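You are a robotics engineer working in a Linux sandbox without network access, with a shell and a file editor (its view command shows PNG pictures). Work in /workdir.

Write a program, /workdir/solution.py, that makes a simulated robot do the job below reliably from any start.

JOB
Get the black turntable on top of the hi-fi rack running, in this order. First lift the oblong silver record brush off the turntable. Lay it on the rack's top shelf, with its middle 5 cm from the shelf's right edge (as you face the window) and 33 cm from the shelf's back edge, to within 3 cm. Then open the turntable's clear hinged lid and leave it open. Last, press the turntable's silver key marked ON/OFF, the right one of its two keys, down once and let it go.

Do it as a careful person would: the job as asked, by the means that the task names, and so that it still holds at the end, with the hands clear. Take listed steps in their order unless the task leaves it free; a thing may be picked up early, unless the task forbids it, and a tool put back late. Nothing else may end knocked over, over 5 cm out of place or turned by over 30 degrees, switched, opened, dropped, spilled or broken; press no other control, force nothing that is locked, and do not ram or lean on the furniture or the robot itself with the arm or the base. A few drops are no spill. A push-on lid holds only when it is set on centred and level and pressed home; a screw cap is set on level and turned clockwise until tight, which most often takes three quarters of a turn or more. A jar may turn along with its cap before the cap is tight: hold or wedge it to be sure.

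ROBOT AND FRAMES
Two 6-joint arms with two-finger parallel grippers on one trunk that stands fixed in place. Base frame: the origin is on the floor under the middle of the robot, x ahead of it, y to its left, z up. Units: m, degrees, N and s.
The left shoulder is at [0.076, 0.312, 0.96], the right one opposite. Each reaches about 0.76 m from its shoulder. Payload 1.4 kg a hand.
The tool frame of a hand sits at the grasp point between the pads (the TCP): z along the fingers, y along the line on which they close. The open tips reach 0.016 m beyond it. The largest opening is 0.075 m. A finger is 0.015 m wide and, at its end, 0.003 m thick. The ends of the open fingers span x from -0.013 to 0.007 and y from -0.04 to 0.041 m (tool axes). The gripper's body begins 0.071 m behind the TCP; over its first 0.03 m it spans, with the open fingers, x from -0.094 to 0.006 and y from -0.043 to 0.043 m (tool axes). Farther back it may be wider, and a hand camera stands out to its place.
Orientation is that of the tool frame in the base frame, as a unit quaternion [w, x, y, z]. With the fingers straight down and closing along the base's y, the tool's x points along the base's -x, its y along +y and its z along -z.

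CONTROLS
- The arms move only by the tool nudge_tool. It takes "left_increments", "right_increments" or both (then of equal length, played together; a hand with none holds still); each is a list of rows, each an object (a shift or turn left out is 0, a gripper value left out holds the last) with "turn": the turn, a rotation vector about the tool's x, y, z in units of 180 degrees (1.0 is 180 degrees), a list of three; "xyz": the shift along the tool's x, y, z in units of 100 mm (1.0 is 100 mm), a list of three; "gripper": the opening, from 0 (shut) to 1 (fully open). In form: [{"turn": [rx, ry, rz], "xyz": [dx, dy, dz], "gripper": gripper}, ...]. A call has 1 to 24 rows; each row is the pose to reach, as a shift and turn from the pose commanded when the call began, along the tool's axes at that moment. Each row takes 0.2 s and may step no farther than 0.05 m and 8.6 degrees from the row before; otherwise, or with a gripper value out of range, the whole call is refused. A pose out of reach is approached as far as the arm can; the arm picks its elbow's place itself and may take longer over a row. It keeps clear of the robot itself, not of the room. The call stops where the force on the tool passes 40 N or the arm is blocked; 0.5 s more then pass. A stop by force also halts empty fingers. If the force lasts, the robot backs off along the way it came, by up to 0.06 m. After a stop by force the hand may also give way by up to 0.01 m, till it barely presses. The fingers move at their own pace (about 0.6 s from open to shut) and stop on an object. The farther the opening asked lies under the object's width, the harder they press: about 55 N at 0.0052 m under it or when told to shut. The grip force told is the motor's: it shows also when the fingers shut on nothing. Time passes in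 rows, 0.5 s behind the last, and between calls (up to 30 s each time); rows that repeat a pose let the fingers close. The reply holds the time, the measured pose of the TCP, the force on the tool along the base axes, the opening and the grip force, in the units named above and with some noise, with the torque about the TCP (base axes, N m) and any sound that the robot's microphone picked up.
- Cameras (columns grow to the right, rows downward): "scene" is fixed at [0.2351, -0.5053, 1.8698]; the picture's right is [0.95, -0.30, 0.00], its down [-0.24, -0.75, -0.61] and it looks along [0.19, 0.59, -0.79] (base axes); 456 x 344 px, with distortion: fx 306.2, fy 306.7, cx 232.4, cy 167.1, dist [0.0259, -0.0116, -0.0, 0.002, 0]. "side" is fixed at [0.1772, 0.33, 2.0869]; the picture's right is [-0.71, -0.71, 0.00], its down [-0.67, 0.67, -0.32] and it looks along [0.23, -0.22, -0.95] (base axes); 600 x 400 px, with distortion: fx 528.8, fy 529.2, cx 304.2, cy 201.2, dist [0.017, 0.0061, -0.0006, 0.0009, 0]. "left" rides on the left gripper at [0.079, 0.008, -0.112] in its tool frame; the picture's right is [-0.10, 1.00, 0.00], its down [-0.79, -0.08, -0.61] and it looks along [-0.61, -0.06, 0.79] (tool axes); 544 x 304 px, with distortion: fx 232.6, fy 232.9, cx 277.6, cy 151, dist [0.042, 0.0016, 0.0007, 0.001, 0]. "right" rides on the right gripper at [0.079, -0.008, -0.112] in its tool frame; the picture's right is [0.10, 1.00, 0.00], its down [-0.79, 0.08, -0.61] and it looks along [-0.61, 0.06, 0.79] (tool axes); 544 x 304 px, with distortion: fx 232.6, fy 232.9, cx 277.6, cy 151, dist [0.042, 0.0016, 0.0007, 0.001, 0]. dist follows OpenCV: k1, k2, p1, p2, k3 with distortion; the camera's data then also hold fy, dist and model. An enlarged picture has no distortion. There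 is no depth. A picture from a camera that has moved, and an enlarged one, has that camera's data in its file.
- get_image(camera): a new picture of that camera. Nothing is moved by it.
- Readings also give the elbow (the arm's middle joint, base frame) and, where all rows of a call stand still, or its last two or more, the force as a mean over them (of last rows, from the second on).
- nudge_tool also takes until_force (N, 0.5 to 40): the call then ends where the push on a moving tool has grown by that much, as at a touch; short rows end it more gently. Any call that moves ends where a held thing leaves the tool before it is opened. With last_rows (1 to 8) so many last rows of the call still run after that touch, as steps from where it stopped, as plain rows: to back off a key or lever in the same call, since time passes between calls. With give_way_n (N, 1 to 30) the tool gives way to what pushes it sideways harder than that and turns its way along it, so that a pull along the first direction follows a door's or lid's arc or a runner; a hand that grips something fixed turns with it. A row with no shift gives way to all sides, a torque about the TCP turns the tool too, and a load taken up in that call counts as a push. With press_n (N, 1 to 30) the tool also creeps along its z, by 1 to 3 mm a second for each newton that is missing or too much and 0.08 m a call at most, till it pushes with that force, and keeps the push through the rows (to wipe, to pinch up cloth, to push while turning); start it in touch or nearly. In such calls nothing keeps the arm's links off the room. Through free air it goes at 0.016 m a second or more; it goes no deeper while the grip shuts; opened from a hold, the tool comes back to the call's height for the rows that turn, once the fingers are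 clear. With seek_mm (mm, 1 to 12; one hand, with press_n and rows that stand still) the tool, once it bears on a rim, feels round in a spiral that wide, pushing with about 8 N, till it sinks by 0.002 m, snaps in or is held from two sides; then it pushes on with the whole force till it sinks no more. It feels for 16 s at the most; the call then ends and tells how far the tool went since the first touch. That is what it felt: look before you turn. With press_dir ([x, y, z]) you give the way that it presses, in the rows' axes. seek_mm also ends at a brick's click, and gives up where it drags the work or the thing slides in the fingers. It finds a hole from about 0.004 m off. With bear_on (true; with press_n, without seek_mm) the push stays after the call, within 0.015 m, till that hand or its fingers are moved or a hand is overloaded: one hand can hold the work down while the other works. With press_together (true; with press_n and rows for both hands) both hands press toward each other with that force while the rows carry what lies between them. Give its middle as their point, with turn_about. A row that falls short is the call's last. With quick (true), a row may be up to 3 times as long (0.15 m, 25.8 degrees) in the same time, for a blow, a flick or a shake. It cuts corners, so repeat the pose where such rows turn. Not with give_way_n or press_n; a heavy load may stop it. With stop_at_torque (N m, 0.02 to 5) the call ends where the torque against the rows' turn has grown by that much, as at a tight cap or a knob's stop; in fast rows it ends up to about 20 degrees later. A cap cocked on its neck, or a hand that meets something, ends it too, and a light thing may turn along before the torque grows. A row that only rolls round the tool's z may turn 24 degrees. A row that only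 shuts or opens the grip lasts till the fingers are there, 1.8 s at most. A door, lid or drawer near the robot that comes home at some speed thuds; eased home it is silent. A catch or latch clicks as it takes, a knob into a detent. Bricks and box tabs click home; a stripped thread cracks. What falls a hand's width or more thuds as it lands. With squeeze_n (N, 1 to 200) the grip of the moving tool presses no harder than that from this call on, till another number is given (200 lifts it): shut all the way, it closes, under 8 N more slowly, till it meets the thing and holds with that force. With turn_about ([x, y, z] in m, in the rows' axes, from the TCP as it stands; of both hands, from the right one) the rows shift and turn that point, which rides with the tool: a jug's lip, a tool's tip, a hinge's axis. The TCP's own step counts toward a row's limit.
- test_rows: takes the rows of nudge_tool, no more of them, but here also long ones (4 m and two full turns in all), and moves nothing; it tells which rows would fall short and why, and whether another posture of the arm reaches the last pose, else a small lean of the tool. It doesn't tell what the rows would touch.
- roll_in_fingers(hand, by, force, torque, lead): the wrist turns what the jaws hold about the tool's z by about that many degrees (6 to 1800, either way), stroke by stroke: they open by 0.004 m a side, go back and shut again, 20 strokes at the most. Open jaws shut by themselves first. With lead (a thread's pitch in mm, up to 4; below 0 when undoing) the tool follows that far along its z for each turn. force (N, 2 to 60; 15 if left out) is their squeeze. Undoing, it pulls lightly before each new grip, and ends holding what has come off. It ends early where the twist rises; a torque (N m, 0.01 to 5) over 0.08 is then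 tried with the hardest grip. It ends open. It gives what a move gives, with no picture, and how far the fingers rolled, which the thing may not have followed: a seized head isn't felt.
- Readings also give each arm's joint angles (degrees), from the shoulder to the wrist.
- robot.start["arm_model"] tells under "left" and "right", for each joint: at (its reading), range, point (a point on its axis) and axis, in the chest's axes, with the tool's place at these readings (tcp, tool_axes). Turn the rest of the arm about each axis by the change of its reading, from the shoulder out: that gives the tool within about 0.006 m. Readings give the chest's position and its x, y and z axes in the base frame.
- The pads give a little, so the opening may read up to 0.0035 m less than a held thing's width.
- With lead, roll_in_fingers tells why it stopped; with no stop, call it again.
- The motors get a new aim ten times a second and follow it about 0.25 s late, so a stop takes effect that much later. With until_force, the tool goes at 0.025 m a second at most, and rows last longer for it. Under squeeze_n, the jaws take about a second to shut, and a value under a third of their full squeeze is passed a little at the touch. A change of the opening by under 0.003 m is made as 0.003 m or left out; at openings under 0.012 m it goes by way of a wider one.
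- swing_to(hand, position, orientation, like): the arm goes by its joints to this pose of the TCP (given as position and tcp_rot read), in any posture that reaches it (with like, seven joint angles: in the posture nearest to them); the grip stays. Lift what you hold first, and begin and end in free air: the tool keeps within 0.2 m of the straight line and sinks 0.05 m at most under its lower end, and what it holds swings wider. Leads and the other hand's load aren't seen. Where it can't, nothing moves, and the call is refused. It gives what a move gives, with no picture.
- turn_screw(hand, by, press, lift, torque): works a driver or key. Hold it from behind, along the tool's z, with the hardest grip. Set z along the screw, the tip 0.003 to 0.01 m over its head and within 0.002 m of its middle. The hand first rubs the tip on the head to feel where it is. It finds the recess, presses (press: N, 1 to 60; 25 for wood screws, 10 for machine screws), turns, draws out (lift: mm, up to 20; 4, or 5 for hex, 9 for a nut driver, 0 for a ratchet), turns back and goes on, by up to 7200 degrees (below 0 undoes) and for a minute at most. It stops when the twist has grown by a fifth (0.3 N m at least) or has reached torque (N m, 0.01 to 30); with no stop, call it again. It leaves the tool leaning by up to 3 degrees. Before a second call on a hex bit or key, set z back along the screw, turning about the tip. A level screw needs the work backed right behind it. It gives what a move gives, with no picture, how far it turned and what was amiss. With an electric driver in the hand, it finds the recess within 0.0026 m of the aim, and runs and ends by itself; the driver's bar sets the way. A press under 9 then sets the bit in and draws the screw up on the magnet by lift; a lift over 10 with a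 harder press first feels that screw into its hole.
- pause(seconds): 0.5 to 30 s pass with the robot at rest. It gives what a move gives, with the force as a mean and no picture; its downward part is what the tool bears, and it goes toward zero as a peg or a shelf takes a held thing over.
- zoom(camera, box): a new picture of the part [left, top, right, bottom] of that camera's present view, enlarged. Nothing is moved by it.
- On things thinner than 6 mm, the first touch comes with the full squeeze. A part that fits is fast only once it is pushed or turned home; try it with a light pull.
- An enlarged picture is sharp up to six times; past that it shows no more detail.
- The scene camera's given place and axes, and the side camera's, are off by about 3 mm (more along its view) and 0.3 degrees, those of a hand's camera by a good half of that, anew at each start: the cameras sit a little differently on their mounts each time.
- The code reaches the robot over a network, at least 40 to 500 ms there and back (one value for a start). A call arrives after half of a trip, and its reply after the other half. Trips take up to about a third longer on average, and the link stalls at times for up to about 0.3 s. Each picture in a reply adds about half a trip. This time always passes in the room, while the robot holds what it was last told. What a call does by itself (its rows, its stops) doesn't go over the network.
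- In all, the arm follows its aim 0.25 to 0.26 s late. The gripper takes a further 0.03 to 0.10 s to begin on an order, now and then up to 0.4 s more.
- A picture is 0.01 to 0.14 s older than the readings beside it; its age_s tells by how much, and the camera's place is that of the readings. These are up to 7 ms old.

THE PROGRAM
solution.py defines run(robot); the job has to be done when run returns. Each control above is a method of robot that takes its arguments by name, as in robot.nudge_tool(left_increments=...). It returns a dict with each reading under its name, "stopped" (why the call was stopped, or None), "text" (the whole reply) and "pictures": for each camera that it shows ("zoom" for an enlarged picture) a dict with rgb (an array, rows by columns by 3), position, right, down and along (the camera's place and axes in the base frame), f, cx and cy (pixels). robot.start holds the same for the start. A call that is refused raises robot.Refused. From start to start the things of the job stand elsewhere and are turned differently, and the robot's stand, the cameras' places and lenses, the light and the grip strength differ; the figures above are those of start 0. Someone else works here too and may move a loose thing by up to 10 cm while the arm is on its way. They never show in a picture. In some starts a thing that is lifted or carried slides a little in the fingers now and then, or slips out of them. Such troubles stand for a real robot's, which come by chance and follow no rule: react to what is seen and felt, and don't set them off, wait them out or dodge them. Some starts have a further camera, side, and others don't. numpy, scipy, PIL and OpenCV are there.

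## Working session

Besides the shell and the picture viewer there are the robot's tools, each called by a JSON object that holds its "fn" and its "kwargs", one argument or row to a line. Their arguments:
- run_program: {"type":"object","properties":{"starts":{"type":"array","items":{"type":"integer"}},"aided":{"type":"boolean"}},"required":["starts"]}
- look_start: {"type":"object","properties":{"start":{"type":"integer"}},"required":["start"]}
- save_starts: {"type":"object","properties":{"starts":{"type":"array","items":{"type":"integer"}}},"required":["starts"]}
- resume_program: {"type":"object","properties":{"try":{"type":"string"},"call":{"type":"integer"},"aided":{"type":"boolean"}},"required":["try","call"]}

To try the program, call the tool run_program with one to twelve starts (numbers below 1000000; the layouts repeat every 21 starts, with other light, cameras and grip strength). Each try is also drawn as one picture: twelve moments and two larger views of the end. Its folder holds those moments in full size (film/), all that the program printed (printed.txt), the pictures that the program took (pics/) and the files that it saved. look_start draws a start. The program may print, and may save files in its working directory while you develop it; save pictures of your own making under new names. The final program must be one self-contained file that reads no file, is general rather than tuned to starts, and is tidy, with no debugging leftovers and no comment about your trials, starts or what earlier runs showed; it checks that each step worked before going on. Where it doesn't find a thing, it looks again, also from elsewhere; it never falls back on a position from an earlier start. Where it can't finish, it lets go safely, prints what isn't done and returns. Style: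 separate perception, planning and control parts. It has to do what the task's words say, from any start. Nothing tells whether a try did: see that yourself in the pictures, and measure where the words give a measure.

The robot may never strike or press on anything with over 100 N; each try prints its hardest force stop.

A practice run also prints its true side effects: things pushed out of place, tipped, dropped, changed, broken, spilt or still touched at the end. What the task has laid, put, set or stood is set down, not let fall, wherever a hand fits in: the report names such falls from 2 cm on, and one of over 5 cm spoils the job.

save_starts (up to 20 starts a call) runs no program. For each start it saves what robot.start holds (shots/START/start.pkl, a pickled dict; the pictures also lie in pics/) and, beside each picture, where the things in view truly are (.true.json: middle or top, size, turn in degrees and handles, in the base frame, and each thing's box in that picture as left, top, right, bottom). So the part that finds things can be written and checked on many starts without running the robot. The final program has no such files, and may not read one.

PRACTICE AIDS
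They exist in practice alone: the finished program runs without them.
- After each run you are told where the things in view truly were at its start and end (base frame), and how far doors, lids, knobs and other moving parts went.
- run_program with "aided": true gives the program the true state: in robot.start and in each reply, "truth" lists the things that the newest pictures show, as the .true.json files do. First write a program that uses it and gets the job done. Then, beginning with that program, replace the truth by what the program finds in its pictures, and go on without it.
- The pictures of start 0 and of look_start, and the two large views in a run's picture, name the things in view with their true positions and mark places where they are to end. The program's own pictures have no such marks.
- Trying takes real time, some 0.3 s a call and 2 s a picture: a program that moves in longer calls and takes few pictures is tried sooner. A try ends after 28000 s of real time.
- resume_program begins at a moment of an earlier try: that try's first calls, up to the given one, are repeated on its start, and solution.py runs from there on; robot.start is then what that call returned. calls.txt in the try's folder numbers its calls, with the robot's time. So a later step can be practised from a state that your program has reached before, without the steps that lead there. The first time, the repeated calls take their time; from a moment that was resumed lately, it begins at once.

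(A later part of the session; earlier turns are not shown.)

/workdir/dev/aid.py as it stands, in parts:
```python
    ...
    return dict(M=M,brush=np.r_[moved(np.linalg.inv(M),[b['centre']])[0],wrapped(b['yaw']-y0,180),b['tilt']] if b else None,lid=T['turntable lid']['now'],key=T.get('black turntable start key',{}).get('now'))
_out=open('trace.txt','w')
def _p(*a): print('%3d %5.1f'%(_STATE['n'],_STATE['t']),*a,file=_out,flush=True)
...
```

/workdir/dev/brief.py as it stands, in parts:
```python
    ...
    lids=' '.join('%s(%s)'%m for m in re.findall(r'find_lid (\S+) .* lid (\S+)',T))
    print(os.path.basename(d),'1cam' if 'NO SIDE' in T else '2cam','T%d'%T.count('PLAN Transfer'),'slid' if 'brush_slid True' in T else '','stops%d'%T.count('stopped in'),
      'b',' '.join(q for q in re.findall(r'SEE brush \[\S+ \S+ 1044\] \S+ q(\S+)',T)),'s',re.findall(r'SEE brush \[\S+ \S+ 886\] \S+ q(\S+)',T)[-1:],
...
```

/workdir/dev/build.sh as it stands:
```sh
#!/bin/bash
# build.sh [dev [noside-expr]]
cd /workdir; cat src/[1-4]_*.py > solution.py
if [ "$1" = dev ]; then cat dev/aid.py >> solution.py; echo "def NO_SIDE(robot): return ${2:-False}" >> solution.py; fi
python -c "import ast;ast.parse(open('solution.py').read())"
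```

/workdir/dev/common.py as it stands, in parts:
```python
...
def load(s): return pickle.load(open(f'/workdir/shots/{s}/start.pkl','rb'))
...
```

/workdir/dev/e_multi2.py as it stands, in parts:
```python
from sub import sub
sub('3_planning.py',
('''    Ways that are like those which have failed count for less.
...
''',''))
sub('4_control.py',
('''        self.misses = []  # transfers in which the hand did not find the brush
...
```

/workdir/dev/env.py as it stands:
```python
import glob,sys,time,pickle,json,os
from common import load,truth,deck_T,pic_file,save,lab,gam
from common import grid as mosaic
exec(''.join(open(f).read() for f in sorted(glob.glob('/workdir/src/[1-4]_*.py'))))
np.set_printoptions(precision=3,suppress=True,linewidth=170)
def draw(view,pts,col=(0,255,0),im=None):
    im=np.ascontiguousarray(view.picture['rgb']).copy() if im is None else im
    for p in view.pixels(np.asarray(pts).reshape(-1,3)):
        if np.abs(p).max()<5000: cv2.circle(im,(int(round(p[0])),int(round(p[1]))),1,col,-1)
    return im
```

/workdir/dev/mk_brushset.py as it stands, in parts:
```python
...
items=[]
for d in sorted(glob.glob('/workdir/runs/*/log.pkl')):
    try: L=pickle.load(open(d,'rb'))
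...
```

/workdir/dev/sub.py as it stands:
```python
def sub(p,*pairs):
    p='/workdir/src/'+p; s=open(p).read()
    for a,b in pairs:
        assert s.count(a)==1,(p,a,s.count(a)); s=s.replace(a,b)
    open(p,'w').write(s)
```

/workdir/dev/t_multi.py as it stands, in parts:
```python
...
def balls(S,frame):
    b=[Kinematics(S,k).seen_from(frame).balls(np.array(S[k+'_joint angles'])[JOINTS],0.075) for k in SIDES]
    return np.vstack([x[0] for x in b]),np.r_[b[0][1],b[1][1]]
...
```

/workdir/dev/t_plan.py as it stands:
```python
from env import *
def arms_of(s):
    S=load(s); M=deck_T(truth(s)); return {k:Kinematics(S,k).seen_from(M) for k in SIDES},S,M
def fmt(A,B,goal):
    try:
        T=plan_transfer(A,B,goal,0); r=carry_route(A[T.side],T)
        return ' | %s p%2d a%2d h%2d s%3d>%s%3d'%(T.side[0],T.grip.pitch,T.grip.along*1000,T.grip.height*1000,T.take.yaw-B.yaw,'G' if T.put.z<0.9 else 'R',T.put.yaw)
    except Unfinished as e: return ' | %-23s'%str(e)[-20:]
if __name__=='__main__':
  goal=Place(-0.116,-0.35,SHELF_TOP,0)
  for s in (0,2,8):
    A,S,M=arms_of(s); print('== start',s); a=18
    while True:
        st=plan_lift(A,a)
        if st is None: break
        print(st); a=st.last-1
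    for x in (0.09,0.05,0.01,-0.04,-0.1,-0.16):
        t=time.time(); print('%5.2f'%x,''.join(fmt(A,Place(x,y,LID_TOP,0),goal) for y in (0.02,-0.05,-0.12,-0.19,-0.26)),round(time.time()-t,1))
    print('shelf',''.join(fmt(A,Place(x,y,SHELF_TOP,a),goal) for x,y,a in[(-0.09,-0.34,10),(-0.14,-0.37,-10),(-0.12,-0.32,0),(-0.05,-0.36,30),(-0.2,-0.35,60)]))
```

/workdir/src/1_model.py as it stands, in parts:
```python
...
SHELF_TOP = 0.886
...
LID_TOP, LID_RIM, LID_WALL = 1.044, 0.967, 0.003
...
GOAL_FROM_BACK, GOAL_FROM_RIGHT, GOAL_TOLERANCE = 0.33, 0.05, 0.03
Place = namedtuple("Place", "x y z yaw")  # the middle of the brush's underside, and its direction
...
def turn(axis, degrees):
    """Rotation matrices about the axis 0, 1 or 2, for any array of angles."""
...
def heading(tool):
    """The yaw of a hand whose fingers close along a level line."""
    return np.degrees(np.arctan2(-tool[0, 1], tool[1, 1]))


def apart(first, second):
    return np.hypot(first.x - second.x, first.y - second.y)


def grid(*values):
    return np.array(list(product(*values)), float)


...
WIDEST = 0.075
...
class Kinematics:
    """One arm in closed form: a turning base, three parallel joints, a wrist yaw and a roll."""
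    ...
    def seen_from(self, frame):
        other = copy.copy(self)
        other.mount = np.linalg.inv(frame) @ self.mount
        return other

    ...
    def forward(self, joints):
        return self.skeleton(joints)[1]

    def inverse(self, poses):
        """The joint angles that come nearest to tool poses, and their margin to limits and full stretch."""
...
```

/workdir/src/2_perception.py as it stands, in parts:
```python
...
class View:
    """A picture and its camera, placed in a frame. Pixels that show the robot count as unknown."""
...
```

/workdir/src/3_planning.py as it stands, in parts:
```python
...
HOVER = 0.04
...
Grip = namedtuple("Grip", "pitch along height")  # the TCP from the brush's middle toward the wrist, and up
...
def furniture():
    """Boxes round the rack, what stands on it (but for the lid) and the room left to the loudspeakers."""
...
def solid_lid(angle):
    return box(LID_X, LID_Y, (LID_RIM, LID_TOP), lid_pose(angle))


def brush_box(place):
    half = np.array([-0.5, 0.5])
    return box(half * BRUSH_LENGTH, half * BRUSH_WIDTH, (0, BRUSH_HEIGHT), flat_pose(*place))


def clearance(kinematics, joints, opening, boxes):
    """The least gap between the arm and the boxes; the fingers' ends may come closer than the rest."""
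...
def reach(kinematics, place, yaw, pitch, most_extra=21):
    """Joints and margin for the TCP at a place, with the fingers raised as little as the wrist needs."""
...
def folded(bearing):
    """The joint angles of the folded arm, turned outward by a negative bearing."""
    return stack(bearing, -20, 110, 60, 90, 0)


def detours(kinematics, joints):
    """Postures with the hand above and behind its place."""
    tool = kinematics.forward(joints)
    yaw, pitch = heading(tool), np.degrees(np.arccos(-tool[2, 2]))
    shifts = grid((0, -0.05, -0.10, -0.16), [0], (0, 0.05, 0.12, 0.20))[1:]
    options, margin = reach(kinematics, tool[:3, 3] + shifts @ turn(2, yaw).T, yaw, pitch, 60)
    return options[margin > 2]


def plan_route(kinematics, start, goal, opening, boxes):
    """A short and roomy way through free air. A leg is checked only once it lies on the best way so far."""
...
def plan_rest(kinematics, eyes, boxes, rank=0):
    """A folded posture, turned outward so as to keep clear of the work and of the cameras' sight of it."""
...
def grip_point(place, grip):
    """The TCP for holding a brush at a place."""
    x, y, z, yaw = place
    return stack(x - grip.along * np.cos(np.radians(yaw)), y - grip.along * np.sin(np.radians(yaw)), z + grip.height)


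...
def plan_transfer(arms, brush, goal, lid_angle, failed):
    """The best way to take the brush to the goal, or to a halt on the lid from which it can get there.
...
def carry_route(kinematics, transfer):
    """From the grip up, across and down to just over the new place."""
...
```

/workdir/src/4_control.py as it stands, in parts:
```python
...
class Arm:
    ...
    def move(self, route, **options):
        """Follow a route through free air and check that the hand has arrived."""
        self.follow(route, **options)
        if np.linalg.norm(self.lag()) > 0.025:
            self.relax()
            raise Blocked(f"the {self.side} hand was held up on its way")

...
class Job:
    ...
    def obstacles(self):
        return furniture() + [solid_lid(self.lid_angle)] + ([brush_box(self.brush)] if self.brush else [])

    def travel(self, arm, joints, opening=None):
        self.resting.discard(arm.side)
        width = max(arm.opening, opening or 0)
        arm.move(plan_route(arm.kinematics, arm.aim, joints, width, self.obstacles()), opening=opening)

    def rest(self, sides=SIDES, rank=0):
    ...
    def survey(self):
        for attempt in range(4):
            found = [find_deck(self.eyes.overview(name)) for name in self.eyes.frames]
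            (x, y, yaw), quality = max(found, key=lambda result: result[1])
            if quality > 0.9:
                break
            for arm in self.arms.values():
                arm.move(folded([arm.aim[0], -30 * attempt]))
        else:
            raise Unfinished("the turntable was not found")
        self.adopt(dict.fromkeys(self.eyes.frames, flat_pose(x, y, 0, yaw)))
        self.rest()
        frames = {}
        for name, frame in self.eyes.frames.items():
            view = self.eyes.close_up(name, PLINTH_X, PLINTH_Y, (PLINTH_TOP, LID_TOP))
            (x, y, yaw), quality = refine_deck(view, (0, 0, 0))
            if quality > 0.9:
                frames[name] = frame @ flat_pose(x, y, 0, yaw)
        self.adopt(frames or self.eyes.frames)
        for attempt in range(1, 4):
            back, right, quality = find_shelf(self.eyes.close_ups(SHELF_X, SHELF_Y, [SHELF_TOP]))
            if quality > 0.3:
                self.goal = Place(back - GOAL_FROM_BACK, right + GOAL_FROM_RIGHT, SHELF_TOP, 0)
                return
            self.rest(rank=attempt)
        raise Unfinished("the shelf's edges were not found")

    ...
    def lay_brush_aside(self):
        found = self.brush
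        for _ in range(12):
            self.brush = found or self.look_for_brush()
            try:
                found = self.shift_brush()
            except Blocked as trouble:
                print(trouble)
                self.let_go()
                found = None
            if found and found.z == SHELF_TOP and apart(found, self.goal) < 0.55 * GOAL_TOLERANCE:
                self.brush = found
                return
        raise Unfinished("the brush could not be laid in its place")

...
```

View /workdir/v/show.png

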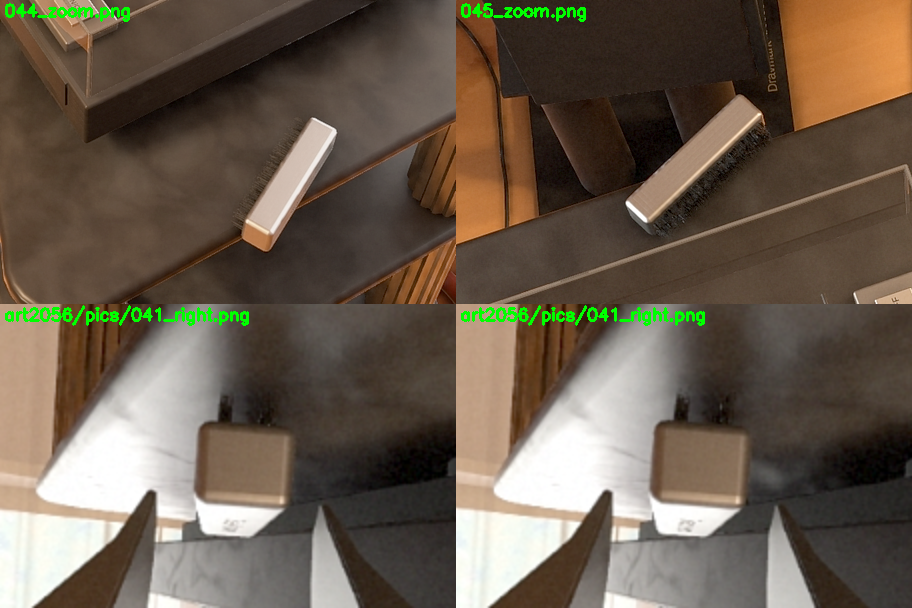

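```bash
cd /workdir; grep -E "^ *(3[0-7]) " runs/032_start2056/trace.txt | cut -c1-150; cat > dev/t_retreat.py <<'E'
from env import *
import sys
# least true height of the finger balls over the brush on the way from the set-down to rest
for d in sorted(glob.glob('/workdir/runs/'+sys.argv[1]+'/log.pkl')):
    L=pickle.load(open(d,'rb')); s=int(d.split('start')[1].split('/')[0])
    S=load(s%21)
    H=[e for e in L if e[0]=='hand' and e[2][3] and e[2][3][2]<0.9 and e[2][2]>0.045]
    if not H: continue
    e=H[-1]; view,T,op,b=e[2]; frame=view[2]; b=Place(*b); tb=e[4]['brush']; tb=Place(tb[0],tb[1],SHELF_TOP,tb[3])
    side='right' if 'right' in open(d.replace('log.pkl','trace.txt')).read().split('PLAN Transfer')[-1][:20] else 'left'
    k=Kinematics(S,side).seen_from(frame); q=k.inverse(T)[0]
    aim=reach(k,grip_point(b,Grip(0,0.0,0.024))*[0,0,1]+[T[0,3],T[1,3],HOVER],heading(T),np.degrees(np.arccos(-T[2,2])))[0]
    boxes=furniture()+[solid_lid(0),brush_box(b)]
    eyes=[View(*x[1:3]).eye for x in [l for l in L if l[0]=='find_shelf'][0][2][0]]
    route=plan_route(k,aim,plan_rest(k,eyes,boxes),op,boxes)
    way=np.vstack([np.linspace(a,c,60) for a,c in zip([aim]+list(route),route)])+(q-aim)
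    c,r=k.balls(way,op); into,half=brush_box(tb); be=np.abs(c@into[:3,:3].T+into[:3,3])-half
    gap=(np.linalg.norm(np.maximum(be,0),axis=-1)-r).min(-1); P=k.forward(way)[:,:3,3]
    print(d.split('/')[-2],side,'legs',len(route),'gap0 %.0f min %.0f at'%(gap[0]*1e3,gap.min()*1e3),np.round((P[gap.argmin()]-P[0])*1e3),'after 4cm',np.round((P[np.argmax(np.linalg.norm(P-P[0],axis=1)>0.04)]-P[0])*1e3))
E
cd dev; python t_retreat.py '0[23][0-9]_*' 2>&1 | tail -42
```

```text
 30  45.6 r set_do [-141 -357 917] p58 lag [6 4 19] F [5 3 -6] [-2 -0 5] op28  | b[-107 -343 906][25 2] lid -0.0  
 31  46.9 r relax [-141 -356 919] p58 lag [1 1 2] F [0 0 -0] [-1 1 0] op28  | b[-107 -343 906][25 2] lid -0.0  
 32  48.3 r releas [-141 -357 918] p58 lag [0 0 1] F [0 0 -0] [2 1 0] op52  | b[-108 -344 904][25 0] lid -0.0  
 33  49.6 r move [-149 -361 942] p55 lag [-2 -0 -8] F [-2 -1 2] [0 1 -2] op52  | b[-108 -344 904][25 0] lid -0.0  
 34  49.6   SEE find_brush_end [10,6,10] q1.63  | b[-108 -344 904][25 0] lid -0.0
 35  53.5 r move [-332 -622 1035] p30 lag [0 0 -3] F [-1 0 2] [0 1 -2] op52  | b[-109 -348 904][29 0] lid -0.0  
 37  53.5   SEE brush [-109 -349 886]30 q0.72  | b[-109 -348 904][29 0] lid -0.0
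020_start1002 right legs 1 gap0 12 min 11 at [ 0. -5.  2.] after 4cm [ -1. -41.  14.]
020_start1003 right legs 1 gap0 14 min 14 at [ 3. -3.  1.] after 4cm [ 24. -30.  11.]
020_start1007 right legs 1 gap0 12 min 12 at [0. 0. 0.] after 4cm [-15. -38.  18.]
020_start1008 left legs 3 gap0 21 min 21 at [0. 0. 0.] after 4cm [-14.  -7.  38.]
020_start1010 right legs 2 gap0 9 min 9 at [0. 0. 0.] after 4cm [-18.  -9.  36.]
020_start1016 right legs 1 gap0 11 min 11 at [0. 0. 0.] after 4cm [ 28. -32.  12.]
020_start1019 left legs 2 gap0 18 min 18 at [0. 0. 0.] after 4cm [ 7. -6. 40.]
020_start1022 right legs 1 gap0 11 min 11 at [0. 0. 0.] after 4cm [-15. -35.  18.]
020_start1023 right legs 1 gap0 12 min 12 at [0. 0. 0.] after 4cm [ -2. -41.  14.]
020_start1024 right legs 1 gap0 13 min 13 at [0. 0. 0.] after 4cm [ 25. -30.  11.]
021_start1003 right legs 1 gap0 12 min 12 at [0. 0. 0.] after 4cm [ 26. -32.  12.]
021_start1022 right legs 1 gap0 11 min 11 at [0. 0. 0.] after 4cm [-15. -35.  18.]
021_start1034 left legs 2 gap0 10 min 10 at [0. 0. 0.] after 4cm [ 7. -6. 40.]
026_start2024 right legs 2 gap0 13 min 13 at [0. 0. 0.] after 4cm [ 23. -28.  17.]
026_start2026 right legs 1 gap0 8 min 8 at [0. 0. 0.] after 4cm [ -3. -40.  12.]
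026_start3200 right legs 2 gap0 11 min 11 at [0. 0. 0.] after 4cm [ 23. -32.  18.]
026_start3221 right legs 1 gap0 10 min 10 at [0. 0. 0.] after 4cm [ 26. -29.  11.]
026_start3242 right legs 2 gap0 12 min 12 at [0. 0. 0.] after 4cm [ 23. -31.  19.]
026_start3263 right legs 1 gap0 12 min 12 at [0. 0. 0.] after 4cm [ 27. -32.  12.]
026_start3292 right legs 2 gap0 13 min 13 at [0. 0. 0.] after 4cm [ 27. -21.  28.]
026_start3305 right legs 1 gap0 13 min 13 at [ 3. -3.  1.] after 4cm [ 27. -31.  13.]
027_start3154 right legs 1 gap0 11 min 11 at [0. 0. 0.] after 4cm [ -0. -40.  14.]
027_start3156 left legs 3 gap0 21 min 21 at [0. 0. 0.] after 4cm [-25.  -6.  31.]
027_start3159 right legs 1 gap0 13 min 13 at [0. 0. 0.] after 4cm [-12. -36.  16.]
027_start3160 right legs 2 gap0 11 min 11 at [0. 0. 0.] after 4cm [-18.  -8.  37.]
027_start3162 left legs 2 gap0 13 min 13 at [0. 0. 0.] after 4cm [ 7. -6. 40.]
027_start3165 right legs 2 gap0 11 min 11 at [0. 0. 0.] after 4cm [ 13. -31.  28.]
027_start3167 right legs 1 gap0 12 min 12 at [0. 0. 0.] after 4cm [ -3. -41.  15.]
027_start3263 right legs 1 gap0 11 min 11 at [0. 0. 0.] after 4cm [ 28. -32.  12.]
029_start2030 right legs 1 gap0 12 min 12 at [0. 0. 0.] after 4cm [-14. -34.  17.]
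029_start3242 right legs 1 gap0 10 min 10 at [0. 0. 0.] after 4cm [ 26. -31.  13.]
032_start2056 right legs 1 gap0 13 min 13 at [0. 0. 0.] after 4cm [ -3. -42.  12.]
```

```bash
cd /workdir/dev
cat > e_v4.py <<'E'
from sub import sub
sub('3_planning.py',
('''def detours(kinematics, joints):
    """Postures with the hand above and behind its place."""
    tool = kinematics.forward(joints)
    yaw, pitch = heading(tool), np.degrees(np.arccos(-tool[2, 2]))
    shifts = grid((0, -0.05, -0.10, -0.16), [0], (0, 0.05, 0.12, 0.20))[1:]
    options, margin = reach(kinematics, tool[:3, 3] + shifts @ turn(2, yaw).T, yaw, pitch, 60)
    return options[margin > 2]
''','''def detours(kinematics, joints, backs=(0, 0.05, 0.10, 0.16), ups=(0, 0.05, 0.12, 0.20)):
    """Postures with the hand above and behind its place."""
    tool = kinematics.forward(joints)
    yaw, pitch = heading(tool), np.degrees(np.arccos(-tool[2, 2]))
    shifts = grid(np.negative(backs), [0], ups)[1:]
    options, margin = reach(kinematics, tool[:3, 3] + shifts @ turn(2, yaw).T, yaw, pitch, 60)
    return options[margin > 2]


def above_brush(kinematics, joints, brush, opening, boxes):
    """For a hand close to the brush: a posture from which it can move sideways without grazing it."""
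    if brush is None or np.linalg.norm(kinematics.forward(joints)[:3, 3] - brush[:3]) > 0.12:
        return joints
    options = np.vstack([joints, detours(kinematics, joints, (0, 0.02, 0.04), (0, 0.02, 0.04))])
    room = np.minimum(clearance(kinematics, options, opening, boxes), 0.025)
    return options[(kinematics.forward(options)[:, 2, 3] + 3 * room - 0.0005 * np.abs(options - joints).max(1)).argmax()]
'''))
sub('4_control.py',
('''        width = max(arm.opening, opening or 0)
        arm.move(plan_route(arm.kinematics, arm.aim, joints, width, self.obstacles()), opening=opening)
''','''        width, boxes = max(arm.opening, opening or 0), self.obstacles()
        start, goal = (above_brush(arm.kinematics, end, self.brush, width, boxes) for end in (arm.aim, joints))
        arm.move([start, start, *plan_route(arm.kinematics, start, goal, width, boxes), joints], opening=opening)
'''),
('''        found = self.brush
        for _ in range(12):
''','''        found, allowed = self.brush, 0.55 * GOAL_TOLERANCE
        for _ in range(12):
'''),
('''            if found and found.z == SHELF_TOP and apart(found, self.goal) < 0.55 * GOAL_TOLERANCE:
                self.brush = found
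                return
''','''            if found and found.z == SHELF_TOP:
                if apart(found, self.goal) < allowed:
                    self.brush = found
                    return
                allowed = min(allowed + 0.1 * GOAL_TOLERANCE, 0.8 * GOAL_TOLERANCE)
'''))
E
python e_v4.py; python - <<'E'
import re
p='/workdir/src/3_planning.py'; s=open(p).read()
s=s.replace('''    return options[(kinematics.forward(options)[:, 2, 3] + 3 * room - 0.0005 * np.abs(options - joints).max(1)).argmax()]
''','''    rating = kinematics.forward(options)[:, 2, 3] + 3 * room - 0.0005 * np.abs(options - joints).max(1)
    return options[rating.argmax()]
''');open(p,'w').write(s)
p='/workdir/dev/t_retreat.py'; s=open(p).read()
s=s.replace("route=plan_route(k,aim,plan_rest(k,eyes,boxes),op,boxes)","up=above_brush(k,aim,b,op,boxes); route=[up,*plan_route(k,up,plan_rest(k,eyes,boxes),op,boxes)]")
s=s.replace("print(d.split","U=k.forward(up); print('up',np.round((U[:3,3]-k.forward(aim)[:3,3])*1e3),'dp %.0f'%(np.degrees(np.arccos(-U[2,2]))-np.degrees(np.arccos(-T[2,2]))),'room %.0f %.0f'%(clearance(k,aim,op,boxes[:-1])*1e3,clearance(k,up,op,boxes[:-1])*1e3),'later %.0f'%(gap[60:].min()*1e3)); continue\n    print(d.split")
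open(p,'w').write(s)
E
awk 'length>120' ../src/*.py; python t_retreat.py '0[23][0-9]_*' 2>&1 | awk '{printf "%s; ", $0} END {print ""}' | tr -s ' '; cat t_routes.py | head -30
```

```text
up [-18. -8. 40.] dp 0 room 29 44 later 50; up [ 0. 0. 40.] dp 0 room 22 31 later 53; up [-18. -8. 40.] dp -0 room 35 49 later 49; up [-19. -5. 40.] dp 0 room 26 39 later 60; up [-18. -8. 40.] dp 0 room 38 52 later 48; up [ 0. 0. 40.] dp -0 room 25 33 later 51; up [-19. -5. 40.] dp 0 room 22 36 later 56; up [-18. -8. 40.] dp -0 room 24 40 later 49; up [-18. -8. 40.] dp -0 room 34 49 later 51; up [ 0. 0. 40.] dp 0 room 22 31 later 52; up [ 0. 0. 40.] dp 0 room 27 35 later 52; up [-18. -8. 40.] dp 0 room 24 40 later 48; up [-19. -5. 40.] dp 0 room 19 33 later 50; up [-0. -0. 40.] dp 0 room 33 41 later 52; up [-18. -8. 40.] dp -0 room 25 40 later 48; up [-0. -0. 40.] dp 0 room 25 34 later 51; up [-0. -0. 40.] dp -0 room 24 33 later 50; up [ 0. 0. 40.] dp 0 room 33 40 later 51; up [-0. 0. 40.] dp -0 room 26 34 later 52; up [ 0. 0. 40.] dp -0 room 27 35 later 52; up [-0. -0. 40.] dp -0 room 27 35 later 52; up [-18. -8. 40.] dp -0 room 26 41 later 49; up [-40. -3. 40.] dp 0 room 15 26 later 61; up [-18. -8. 40.] dp 0 room 26 41 later 53; up [-18. -8. 40.] dp -0 room 37 51 later 50; up [-19. -5. 40.] dp -0 room 22 35 later 52; up [-18. -8. 40.] dp 0 room 25 41 later 49; up [-18. -8. 40.] dp 0 room 30 45 later 51; up [-0. -0. 40.] dp 0 room 25 34 later 51; up [-18. -8. 40.] dp 0 room 29 44 later 50; up [ 0. 0. 40.] dp 0 room 36 43 later 50; up [-18. -8. 40.] dp 0 room 35 49 later 50; 
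from t_plan import *
goal=Place(-0.118,-0.35,SHELF_TOP,0); G=goal._replace(yaw=25)
for s in (0,2,8):
    A,S,M=arms_of(s); work=[]
    for x,y in[(-0.13,-0.26),(-0.11,-0.05),(-0.02,-0.12),(-0.03,-0.25),(0.05,-0.2)]:
        B=Place(x,y,LID_TOP,0); T=plan_transfer(A,B,goal,0); r=carry_route(A[T.side],T)
        work+=[('take',T.side,r[0],WIDEST,0,B),('put',T.side,r[-1],0.052,0,T.put)]
    for la in(0,73):
        T=plan_transfer(A,G._replace(x=-0.08),goal,la); work.append(('shelf',T.side,carry_route(A[T.side],T)[0],0.052,la,G))
    st=plan_rub(A)
    for la in(0,8,20): work.append(('rub',st.side,stroke_joints(A[st.side],st,la,0.025)[0],0.075,la,G))
    for la in(15,16,17,24,40,55,61,66):
        st=plan_lift(A,la)
        if st is None: print('no lift',s,la); continue
        for a0,ang in((st.first,la),(st.last,st.last)):
            u=stroke_joints(A[st.side],st,a0-5)[0]; work.append(('lift',st.side,withdrawn(A[st.side],u,ang),0.052,ang,G))
    for la in(60,73):
        side,yaw,pitch=plan_press(A,furniture()+lid_boxes(la)+[brush_box(G)]); work.append(('key',side,A[side].inverse(hand_pose(START_KEY+[0,0,0.06],yaw,pitch,FINGERTIP))[0],0.052,la,G))
    t=time.time(); n=0
    for name,side,q,op,la,B in work:
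        boxes=furniture()+[solid_lid(la),brush_box(B)]; bad=[]; worst=1
        for b in REST_BEARINGS:
            if clearance(A[side],folded(b),WIDEST,boxes+[box(SHELF_X,SHELF_Y,(0,2))])<0.02: continue
            n+=1
            try:
                r=plan_route(A[side],folded(b),q,op,boxes); way=np.vstack([np.linspace(a,c,60) for a,c in zip([folded(b)]+list(r),r)])
                worst=min(worst,clearance(A[side],way,op,boxes).min())
            except Unfinished: bad.append(int(b))
        if bad or worst<0.012: print(s,name,side,la,bad,'gap %.0f end %.0f'%(worst*1000,1000*clearance(A[side],q,op,boxes)))
    print('stand',s,n,'routes %.2f s each'%((time.time()-t)/n),flush=True)
```

```bash
cd /workdir/dev; cat > t_above.py <<'E'
from t_plan import *
goal=Place(-0.118,-0.35,SHELF_TOP,0); rng=np.random.default_rng(0)
for s in (0,2,8):
    A,S,M=arms_of(s); out=[]
    for i in range(14):
        B=Place(rng.uniform(-0.17,0.06),rng.uniform(-0.27,0.05),LID_TOP,rng.uniform(-25,25)); T=plan_transfer(A,B,goal,0,[])
        if T is None: out.append('none'); continue
        k=A[T.side]; r=carry_route(k,T)
        for q,P,op in ((r[0],B,WIDEST),(r[-1],T.put,0.052)):
            boxes=furniture()+[solid_lid(0),brush_box(P)]; u=above_brush(k,q,P,op,boxes)
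            try: plan_route(k,folded(-45),u,op,boxes)
            except Unfinished: out.append('NOROUTE')
            g=[clearance(k,x,op,[brush_box(P)]) for x in (q,u)]; leg=clearance(k,np.linspace(q,u,10),op,boxes)
            out.append('%.0f>%.0f%s'%(g[0]*1e3,g[1]*1e3,'!%.0f'%(leg.min()*1e3) if leg.min()<min(leg[0]-0.001,0.02) else ''))
    print(s,' '.join(out))
E
python t_above.py 2>&1 | tail -8; cd ..; dev/build.sh dev
```

```text
0 41>76 34>72 41>76 34>72 41>76 34>72 42>77 34>72 42>76 36>74 41>76 34>72 41>76 34>72 41>76 34>72 42>77 34>72 42>77 34>72 41>76 34>72 41>76 34>72 41>76 34>72 41>76 34>72
2 41>75 35>74 49>89 48>89 41>76 35>74 41>75 34>73 41>77 35>73 44>79 36>76 35>76 35>73 39>75 35>74 41>75 34>73 41>76 35>74 41>75 34>73 42>77 35>74 47>88 48>88 42>77 35>74
8 44>79 37>76 41>75 34>72 none none 43>79 37>76 36>75 35>73 none 41>77 34>72 38>73 35>73 43>79 36>75 41>77 34>72 43>79 36>75 41>76 34>72 40>76 34>72
```

```bash
cd /workdir/dev; cat > t_reach.py <<'E'
from t_plan import *
goal=Place(-0.118,-0.35,SHELF_TOP,0)
for s,(x0,y0) in ((8,(-0.114,-0.096)),(2,(-0.012,-0.123)),(2,(-0.029,-0.177)),(0,(-0.029,-0.256))):
    A,S,M=arms_of(s); out=[]
    for r in (0.06,0.10):
      for a in range(-90,136,45):
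        x,y=x0+r*np.cos(np.radians(a)),max(y0+r*np.sin(np.radians(a)),-0.27)
        out.append('%d:'%a+''.join('.' if plan_transfer(A,Place(x,y,LID_TOP,yaw),goal,0,[]) else 'X' for yaw in (-25,0,25)))
      out.append('|')
    print(s,x0,y0,' '.join(out),flush=True)
E
timeout 570 python t_reach.py
```

```text
8 -0.114 -0.096 -90:... -45:... 0:... 45:... 90:... 135:... | -90:... -45:... 0:X.. 45:... 90:... 135:... |
2 -0.012 -0.123 -90:... -45:... 0:... 45:... 90:... 135:... | -90:... -45:... 0:.XX 45:... 90:... 135:... |
2 -0.029 -0.177 -90:... -45:... 0:... 45:... 90:... 135:... | -90:... -45:... 0:.XX 45:... 90:... 135:... |
0 -0.029 -0.256 -90:... -45:... 0:... 45:... 90:... 135:... | -90:... -45:... 0:... 45:... 90:... 135:... |
```

{"fn": "run_program", "kwargs": {
  "starts": [2056,2068,2039,2053],
  "aided": true
}}

```text
start 2056: the program ran to its end; ended at 192 s after 127 calls; force stops 0; side effects: none; picture: runs/033_start2056/film.png
truly, at the start (base frame, m): carbon record brush middle [0.575, 0.05, 1.062], turned 0.0 degrees; turntable lid middle [0.621, 0.204, 1.028], turned to -0.0 degrees (shut 0.0, open 75.0); black turntable start key middle [0.465, 0.039, 0.98], slid to -0.0 (shut 0.0, open 0.002); brass weight middle [0.465, 0.386, 0.986], turned -90.0 degrees; fir cone middle [0.501, -0.528, 0.967], turned -96.0 degrees; stylus box lid middle [0.509, 0.487, 0.916], turned to -0.0 degrees (shut 0.0, open 105.0); stylus box middle [0.51, 0.487, 0.899], turned -90.0 degrees; red ornament middle [0.45, -0.049, 0.649], turned -90.0 degrees; disc player next key middle [0.448, 0.016, 0.701], slid to -0.0 (shut 0.0, open 0.002); right speaker grille middle [0.423, -0.599, 0.639], turned -102.0 degrees; black turntable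 speed key middle [0.465, 0.079, 0.98], slid to -0.0 (shut 0.0, open 0.002); disc player back key middle [0.448, 0.052, 0.701], slid to -0.0 (shut 0.0, open 0.002); disc player power key middle [0.448, 0.385, 0.675], slid to -0.0 (shut 0.0, open 0.002); right loudspeaker middle [0.541, -0.624, 0.638], turned -102.0 degrees; disc player stop key middle [0.448, 0.092, 0.701], slid to -0.0 (shut 0.0, open 0.002); black turntable cue lever middle [0.682, 0.024, 0.985], turned to -0.0 degrees (shut 0.0, open 50.0)
truly, at the end (base frame, m): carbon record brush middle [0.535, -0.089, 0.904], turned 24.0 degrees; turntable lid middle [0.805, 0.204, 1.187], turned to 72.3 degrees (shut 0.0, open 75.0); black turntable start key middle [0.465, 0.039, 0.98], slid to -0.0 (shut 0.0, open 0.002); fir cone middle [0.501, -0.528, 0.967], turned -96.0 degrees; brass weight middle [0.465, 0.386, 0.986], turned -90.0 degrees; fir cone middle [0.449, -0.655, 0.965], turned 76.0 degrees; stylus box lid middle [0.509, 0.487, 0.916], turned to -0.0 degrees (shut 0.0, open 105.0); stylus box middle [0.51, 0.487, 0.899], turned -90.0 degrees
truly, parts that move: turntable lid turns from 0 (shut) to 75 (open) degrees: -0 at the start, -0 to 72.3 on the way, 72.3 at the end; black turntable start key slides from 0 (shut) to 2 (open) mm: -0 at the start, -0 to 2 on the way, -0 at the end; stylus box lid turns from 0 (shut) to 105 (open) degrees: -0 at the start, -0 to -0 on the way, -0 at the end; disc player next key slides from 0 (shut) to 2 (open) mm: -0 at the start, -0 to -0 on the way, -0 at the end; black turntable speed key slides from 0 (shut) to 2 (open) mm: -0 at the start, -0 to -0 on the way, -0 at the end; disc player back key slides from 0 (shut) to 2 (open) mm: -0 at the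 start, -0 to -0 on the way, -0 at the end; disc player power key slides from 0 (shut) to 2 (open) mm: -0 at the start, -0 to -0 on the way, -0 at the end; disc player stop key slides from 0 (shut) to 2 (open) mm: -0 at the start, -0 to -0 on the way, -0 at the end
Done: the brush lies on the shelf, the lid is open and the turntable runs.

start 2068: the program ran to its end; ended at 168 s after 126 calls; force stops 0; side effects: none; picture: runs/033_start2068/film.png
truly, at the start (base frame, m): carbon record brush middle [0.558, 0.074, 1.062], turned 0.0 degrees; turntable lid middle [0.621, 0.204, 1.028], turned to -0.0 degrees (shut 0.0, open 75.0); black turntable start key middle [0.465, 0.039, 0.98], slid to -0.0 (shut 0.0, open 0.002); brass weight middle [0.465, 0.386, 0.986], turned -90.0 degrees; fir cone middle [0.501, -0.528, 0.967], turned -96.0 degrees; stylus box lid middle [0.509, 0.487, 0.916], turned to -0.0 degrees (shut 0.0, open 105.0); stylus box middle [0.51, 0.487, 0.899], turned -90.0 degrees; red ornament middle [0.45, -0.049, 0.649], turned -90.0 degrees; disc player next key middle [0.448, 0.016, 0.701], slid to -0.0 (shut 0.0, open 0.002); right speaker grille middle [0.423, -0.599, 0.639], turned -102.0 degrees; black turntable speed key middle [0.465, 0.079, 0.98], slid to -0.0 (shut 0.0, open 0.002); disc player back key middle [0.448, 0.052, 0.701], slid to -0.0 (shut 0.0, open 0.002); disc player power key middle [0.448, 0.385, 0.675], slid to -0.0 (shut 0.0, open 0.002); right loudspeaker middle [0.541, -0.624, 0.638], turned -102.0 degrees; disc player stop key middle [0.448, 0.092, 0.701], slid to -0.0 (shut 0.0, open 0.002); black turntable cue lever middle [0.682, 0.024, 0.985], turned to -0.0 degrees (shut 0.0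, open 50.0)
truly, at the end (base frame, m): carbon record brush middle [0.528, -0.089, 0.904], turned 28.0 degrees; turntable lid middle [0.803, 0.204, 1.187], turned to 71.7 degrees (shut 0.0, open 75.0); black turntable start key middle [0.465, 0.039, 0.98], slid to -0.0 (shut 0.0, open 0.002); fir cone middle [0.501, -0.528, 0.967], turned -96.0 degrees; brass weight middle [0.465, 0.386, 0.986], turned -90.0 degrees; stylus box lid middle [0.509, 0.487, 0.916], turned to -0.0 degrees (shut 0.0, open 105.0); fir cone middle [0.449, -0.655, 0.965], turned 76.0 degrees; stylus box middle [0.51, 0.487, 0.899], turned -90.0 degrees
truly, parts that move: turntable lid turns from 0 (shut) to 75 (open) degrees: -0 at the start, -0 to 71.7 on the way, 71.7 at the end; black turntable start key slides from 0 (shut) to 2 (open) mm: -0 at the start, -0 to 2 on the way, -0 at the end; stylus box lid turns from 0 (shut) to 105 (open) degrees: -0 at the start, -0 to -0 on the way, -0 at the end; disc player next key slides from 0 (shut) to 2 (open) mm: -0 at the start, -0 to -0 on the way, -0 at the end; black turntable speed key slides from 0 (shut) to 2 (open) mm: -0 at the start, -0 to -0 on the way, -0 at the end; disc player back key slides from 0 (shut) to 2 (open) mm: -0 at the start, -0 to -0 on the way, -0 at the end; disc player power key slides from 0 (shut) to 2 (open) mm: -0 at the start, -0 to -0 on the way, -0 at the end; disc player stop key slides from 0 (shut) to 2 (open) mm: -0 at the start, -0 to -0 on the way, -0 at the end
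Done: the brush lies on the shelf, the lid is open and the turntable runs.

start 2039: the program ran to its end; ended at 268 s after 153 calls; force stops 0; side effects: none; picture: runs/033_start2039/film.png
truly, at the start (base frame, m): carbon record brush middle [0.628, 0.131, 1.062], turned 0.0 degrees; turntable lid middle [0.621, 0.204, 1.028], turned to -0.0 degrees (shut 0.0, open 75.0); black turntable start key middle [0.465, 0.039, 0.98], slid to -0.0 (shut 0.0, open 0.002); brass weight middle [0.465, 0.386, 0.986], turned -90.0 degrees; fir cone middle [0.501, -0.528, 0.967], turned -96.0 degrees; stylus box lid middle [0.509, 0.487, 0.916], turned to -0.0 degrees (shut 0.0, open 105.0); stylus box middle [0.51, 0.487, 0.899], turned -90.0 degrees; red ornament middle [0.45, -0.049, 0.649], turned -90.0 degrees; disc player next key middle [0.448, 0.016, 0.701], slid to -0.0 (shut 0.0, open 0.002); fir cone middle [0.449, -0.655, 0.965], turned 76.0 degrees; right speaker grille middle [0.423, -0.599, 0.639], turned -102.0 degrees; black turntable speed key middle [0.465, 0.079, 0.98], slid to -0.0 (shut 0.0, open 0.002); disc player back key middle [0.448, 0.052, 0.701], slid to -0.0 (shut 0.0, open 0.002); disc player power key middle [0.448, 0.385, 0.675], slid to -0.0 (shut 0.0, open 0.002); disc player stop key middle [0.448, 0.092, 0.701], slid to -0.0 (shut 0.0, open 0.002); right loudspeaker middle [0.541, -0.624, 0.638], turned -102.0 degrees
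truly, at the end (base frame, m): carbon record brush middle [0.522, -0.096, 0.904], turned 23.0 degrees; turntable lid middle [0.803, 0.204, 1.187], turned to 71.7 degrees (shut 0.0, open 75.0); black turntable start key middle [0.465, 0.039, 0.98], slid to -0.0 (shut 0.0, open 0.002); fir cone middle [0.501, -0.528, 0.967], turned -96.0 degrees; brass weight middle [0.465, 0.386, 0.986], turned -90.0 degrees; stylus box lid middle [0.509, 0.487, 0.916], turned to -0.0 degrees (shut 0.0, open 105.0); stylus box middle [0.51, 0.487, 0.899], turned -90.0 degrees; fir cone middle [0.449, -0.655, 0.965], turned 76.0 degrees; black turntable speed key middle [0.465, 0.079, 0.98], slid to -0.0 (shut 0.0, open 0.002)
truly, parts that move: turntable lid turns from 0 (shut) to 75 (open) degrees: -0 at the start, -0 to 71.7 on the way, 71.7 at the end; black turntable start key slides from 0 (shut) to 2 (open) mm: -0 at the start, -0 to 2 on the way, -0 at the end; stylus box lid turns from 0 (shut) to 105 (open) degrees: -0 at the start, -0 to -0 on the way, -0 at the end; disc player next key slides from 0 (shut) to 2 (open) mm: -0 at the start, -0 to -0 on the way, -0 at the end; black turntable speed key slides from 0 (shut) to 2 (open) mm: -0 at the start, -0 to -0 on the way, -0 at the end; disc player back key slides from 0 (shut) to 2 (open) mm: -0 at the start, -0 to -0 on the way, -0 at the end; disc player power key slides from 0 (shut) to 2 (open) mm: -0 at the start, -0 to -0 on the way, -0 at the end; disc player stop key slides from 0 (shut) to 2 (open) mm: -0 at the start, -0 to -0 on the way, -0 at the end
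Done: the brush lies on the shelf, the lid is open and the turntable runs.

start 2053: the program ran to its end; ended at 215 s after 135 calls; force stops 0; side effects: none; picture: runs/033_start2053/film.png
truly, at the start (base frame, m): carbon record brush middle [0.541, -0.115, 1.062], turned -45.0 degrees; turntable lid middle [0.654, -0.154, 1.028], turned to -0.0 degrees (shut 0.0, open 75.0); black turntable start key middle [0.427, -0.16, 0.98], slid to -0.0 (shut 0.0, open 0.002); red ornament middle [0.354, -0.211, 0.649], turned -135.0 degrees; black turntable cue lever middle [0.57, -0.324, 0.985], turned to -0.0 degrees (shut 0.0, open 50.0); black turntable speed key middle [0.455, -0.132, 0.98], slid to -0.0 (shut 0.0, open 0.002); fir cone middle [0.051, -0.587, 0.967], turned -141.0 degrees; disc player stop key middle [0.453, -0.11, 0.701], slid to -0.0 (shut 0.0, open 0.002); black turntable arm tube middle [0.629, -0.341, 1.022], turned to -0.1 degrees (shut 0.0, open 14.0); brass weight middle [0.672, 0.086, 0.986], turned -135.0 degrees; black turntable tonearm middle [0.634, -0.346, 1.016], turned to -0.0 degrees (shut 0.0, open 51.0); fir cone middle [0.619, -0.004, 0.791], turned -131.0 degrees; disc player pause key middle [0.479, -0.083, 0.701], slid to -0.0 (shut 0.0, open 0.002); disc player open key middle [0.543, -0.02, 0.701], slid to -0.0 (shut 0.0, open 0.002); disc player play key middle [0.508, -0.055, 0.701], slid to -0.0 (shut 0.0, open 0.002); stylus box middle [0.776, 0.125, 0.899], turned -135.0 degrees
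truly, at the end (base frame, m): carbon record brush middle [0.383, -0.296, 0.904], turned -20.0 degrees; turntable lid middle [0.79, -0.289, 1.188], turned to 74.6 degrees (shut 0.0, open 75.0); black turntable start key middle [0.427, -0.16, 0.98], slid to -0.0 (shut 0.0, open 0.002); fir cone middle [-0.075, -0.639, 0.965], turned 31.0 degrees; fir cone middle [0.051, -0.587, 0.967], turned -141.0 degrees; right speaker grille middle [-0.053, -0.581, 0.639], turned -147.0 degrees; brass weight middle [0.672, 0.086, 0.986], turned -135.0 degrees; right loudspeaker middle [0.012, -0.682, 0.638], turned -147.0 degrees
truly, parts that move: turntable lid turns from 0 (shut) to 75 (open) degrees: -0 at the start, -0 to 74.6 on the way, 74.6 at the end; black turntable start key slides from 0 (shut) to 2 (open) mm: -0 at the start, -0 to 2 on the way, -0 at the end; black turntable cue lever turns from 0 (shut) to 50 (open) degrees: -0 at the start, -0 to -0 on the way, -0 at the end; black turntable speed key slides from 0 (shut) to 2 (open) mm: -0 at the start, -0 to -0 on the way, -0 at the end; disc player stop key slides from 0 (shut) to 2 (open) mm: -0 at the start, -0 to -0 on the way, -0 at the end; black turntable arm tube turns from 0 (shut) to 14 (open) degrees: -0.1 at the start, -0.1 to -0.1 on the way, -0.1 at the end; black turntable tonearm turns from 0 (shut) to 51 (open) degrees: -0 at the start, -0 to -0 on the way, 0 at the end; disc player pause key slides from 0 (shut) to 2 (open) mm: -0 at the start, -0 to -0 on the way, -0 at the end
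Done: the brush lies on the shelf, the lid is open and the turntable runs.
```

```bash
cd /workdir; for d in runs/033*; do grep -A3 " releas" $d/trace.txt | tail -4 | sed 's/ \[.*| / /; s/lid.*//' | tr -s ' ' | tr '\n' ';'; echo; done; dev/build.sh; cp solution.py dev/final_v4.py; python -m pyflakes solution.py; awk 'length>120' solution.py; wc -l solution.py
```

```text
 58 102.7 r releas b[-118 -350 904][23 0] ; 59 104.5 r move b[-118 -350 904][23 0] ; 60 104.5 SEE find_brush_end b[-118 -350 904][23 0] ; 61 108.8 r move b[-118 -350 904][23 0] ;
 34 53.8 r releas b[-110 -342 904][25 0] ; 35 55.0 r move b[-110 -342 904][25 0] ; 36 55.0 SEE find_brush_end b[-110 -342 904][25 0] ; 38 63.1 r move b[-110 -342 904][25 0] ;
 32 48.6 r releas b[-105 -343 904][24 0] ; 33 49.7 r move b[-105 -343 904][24 0] ; 34 49.7 SEE find_brush_end b[-105 -343 904][24 0] ; 35 54.2 r move b[-105 -343 904][24 0] ;
 33 43.3 r releas b[-112 -343 904][28 0] ; 34 44.5 r move b[-112 -343 904][28 0] ; 35 44.5 SEE find_brush_end b[-112 -343 904][28 0] ; 36 48.5 r move b[-112 -343 904][28 0] ;
1391 solution.py
python3.13: No module named pyflakes
```

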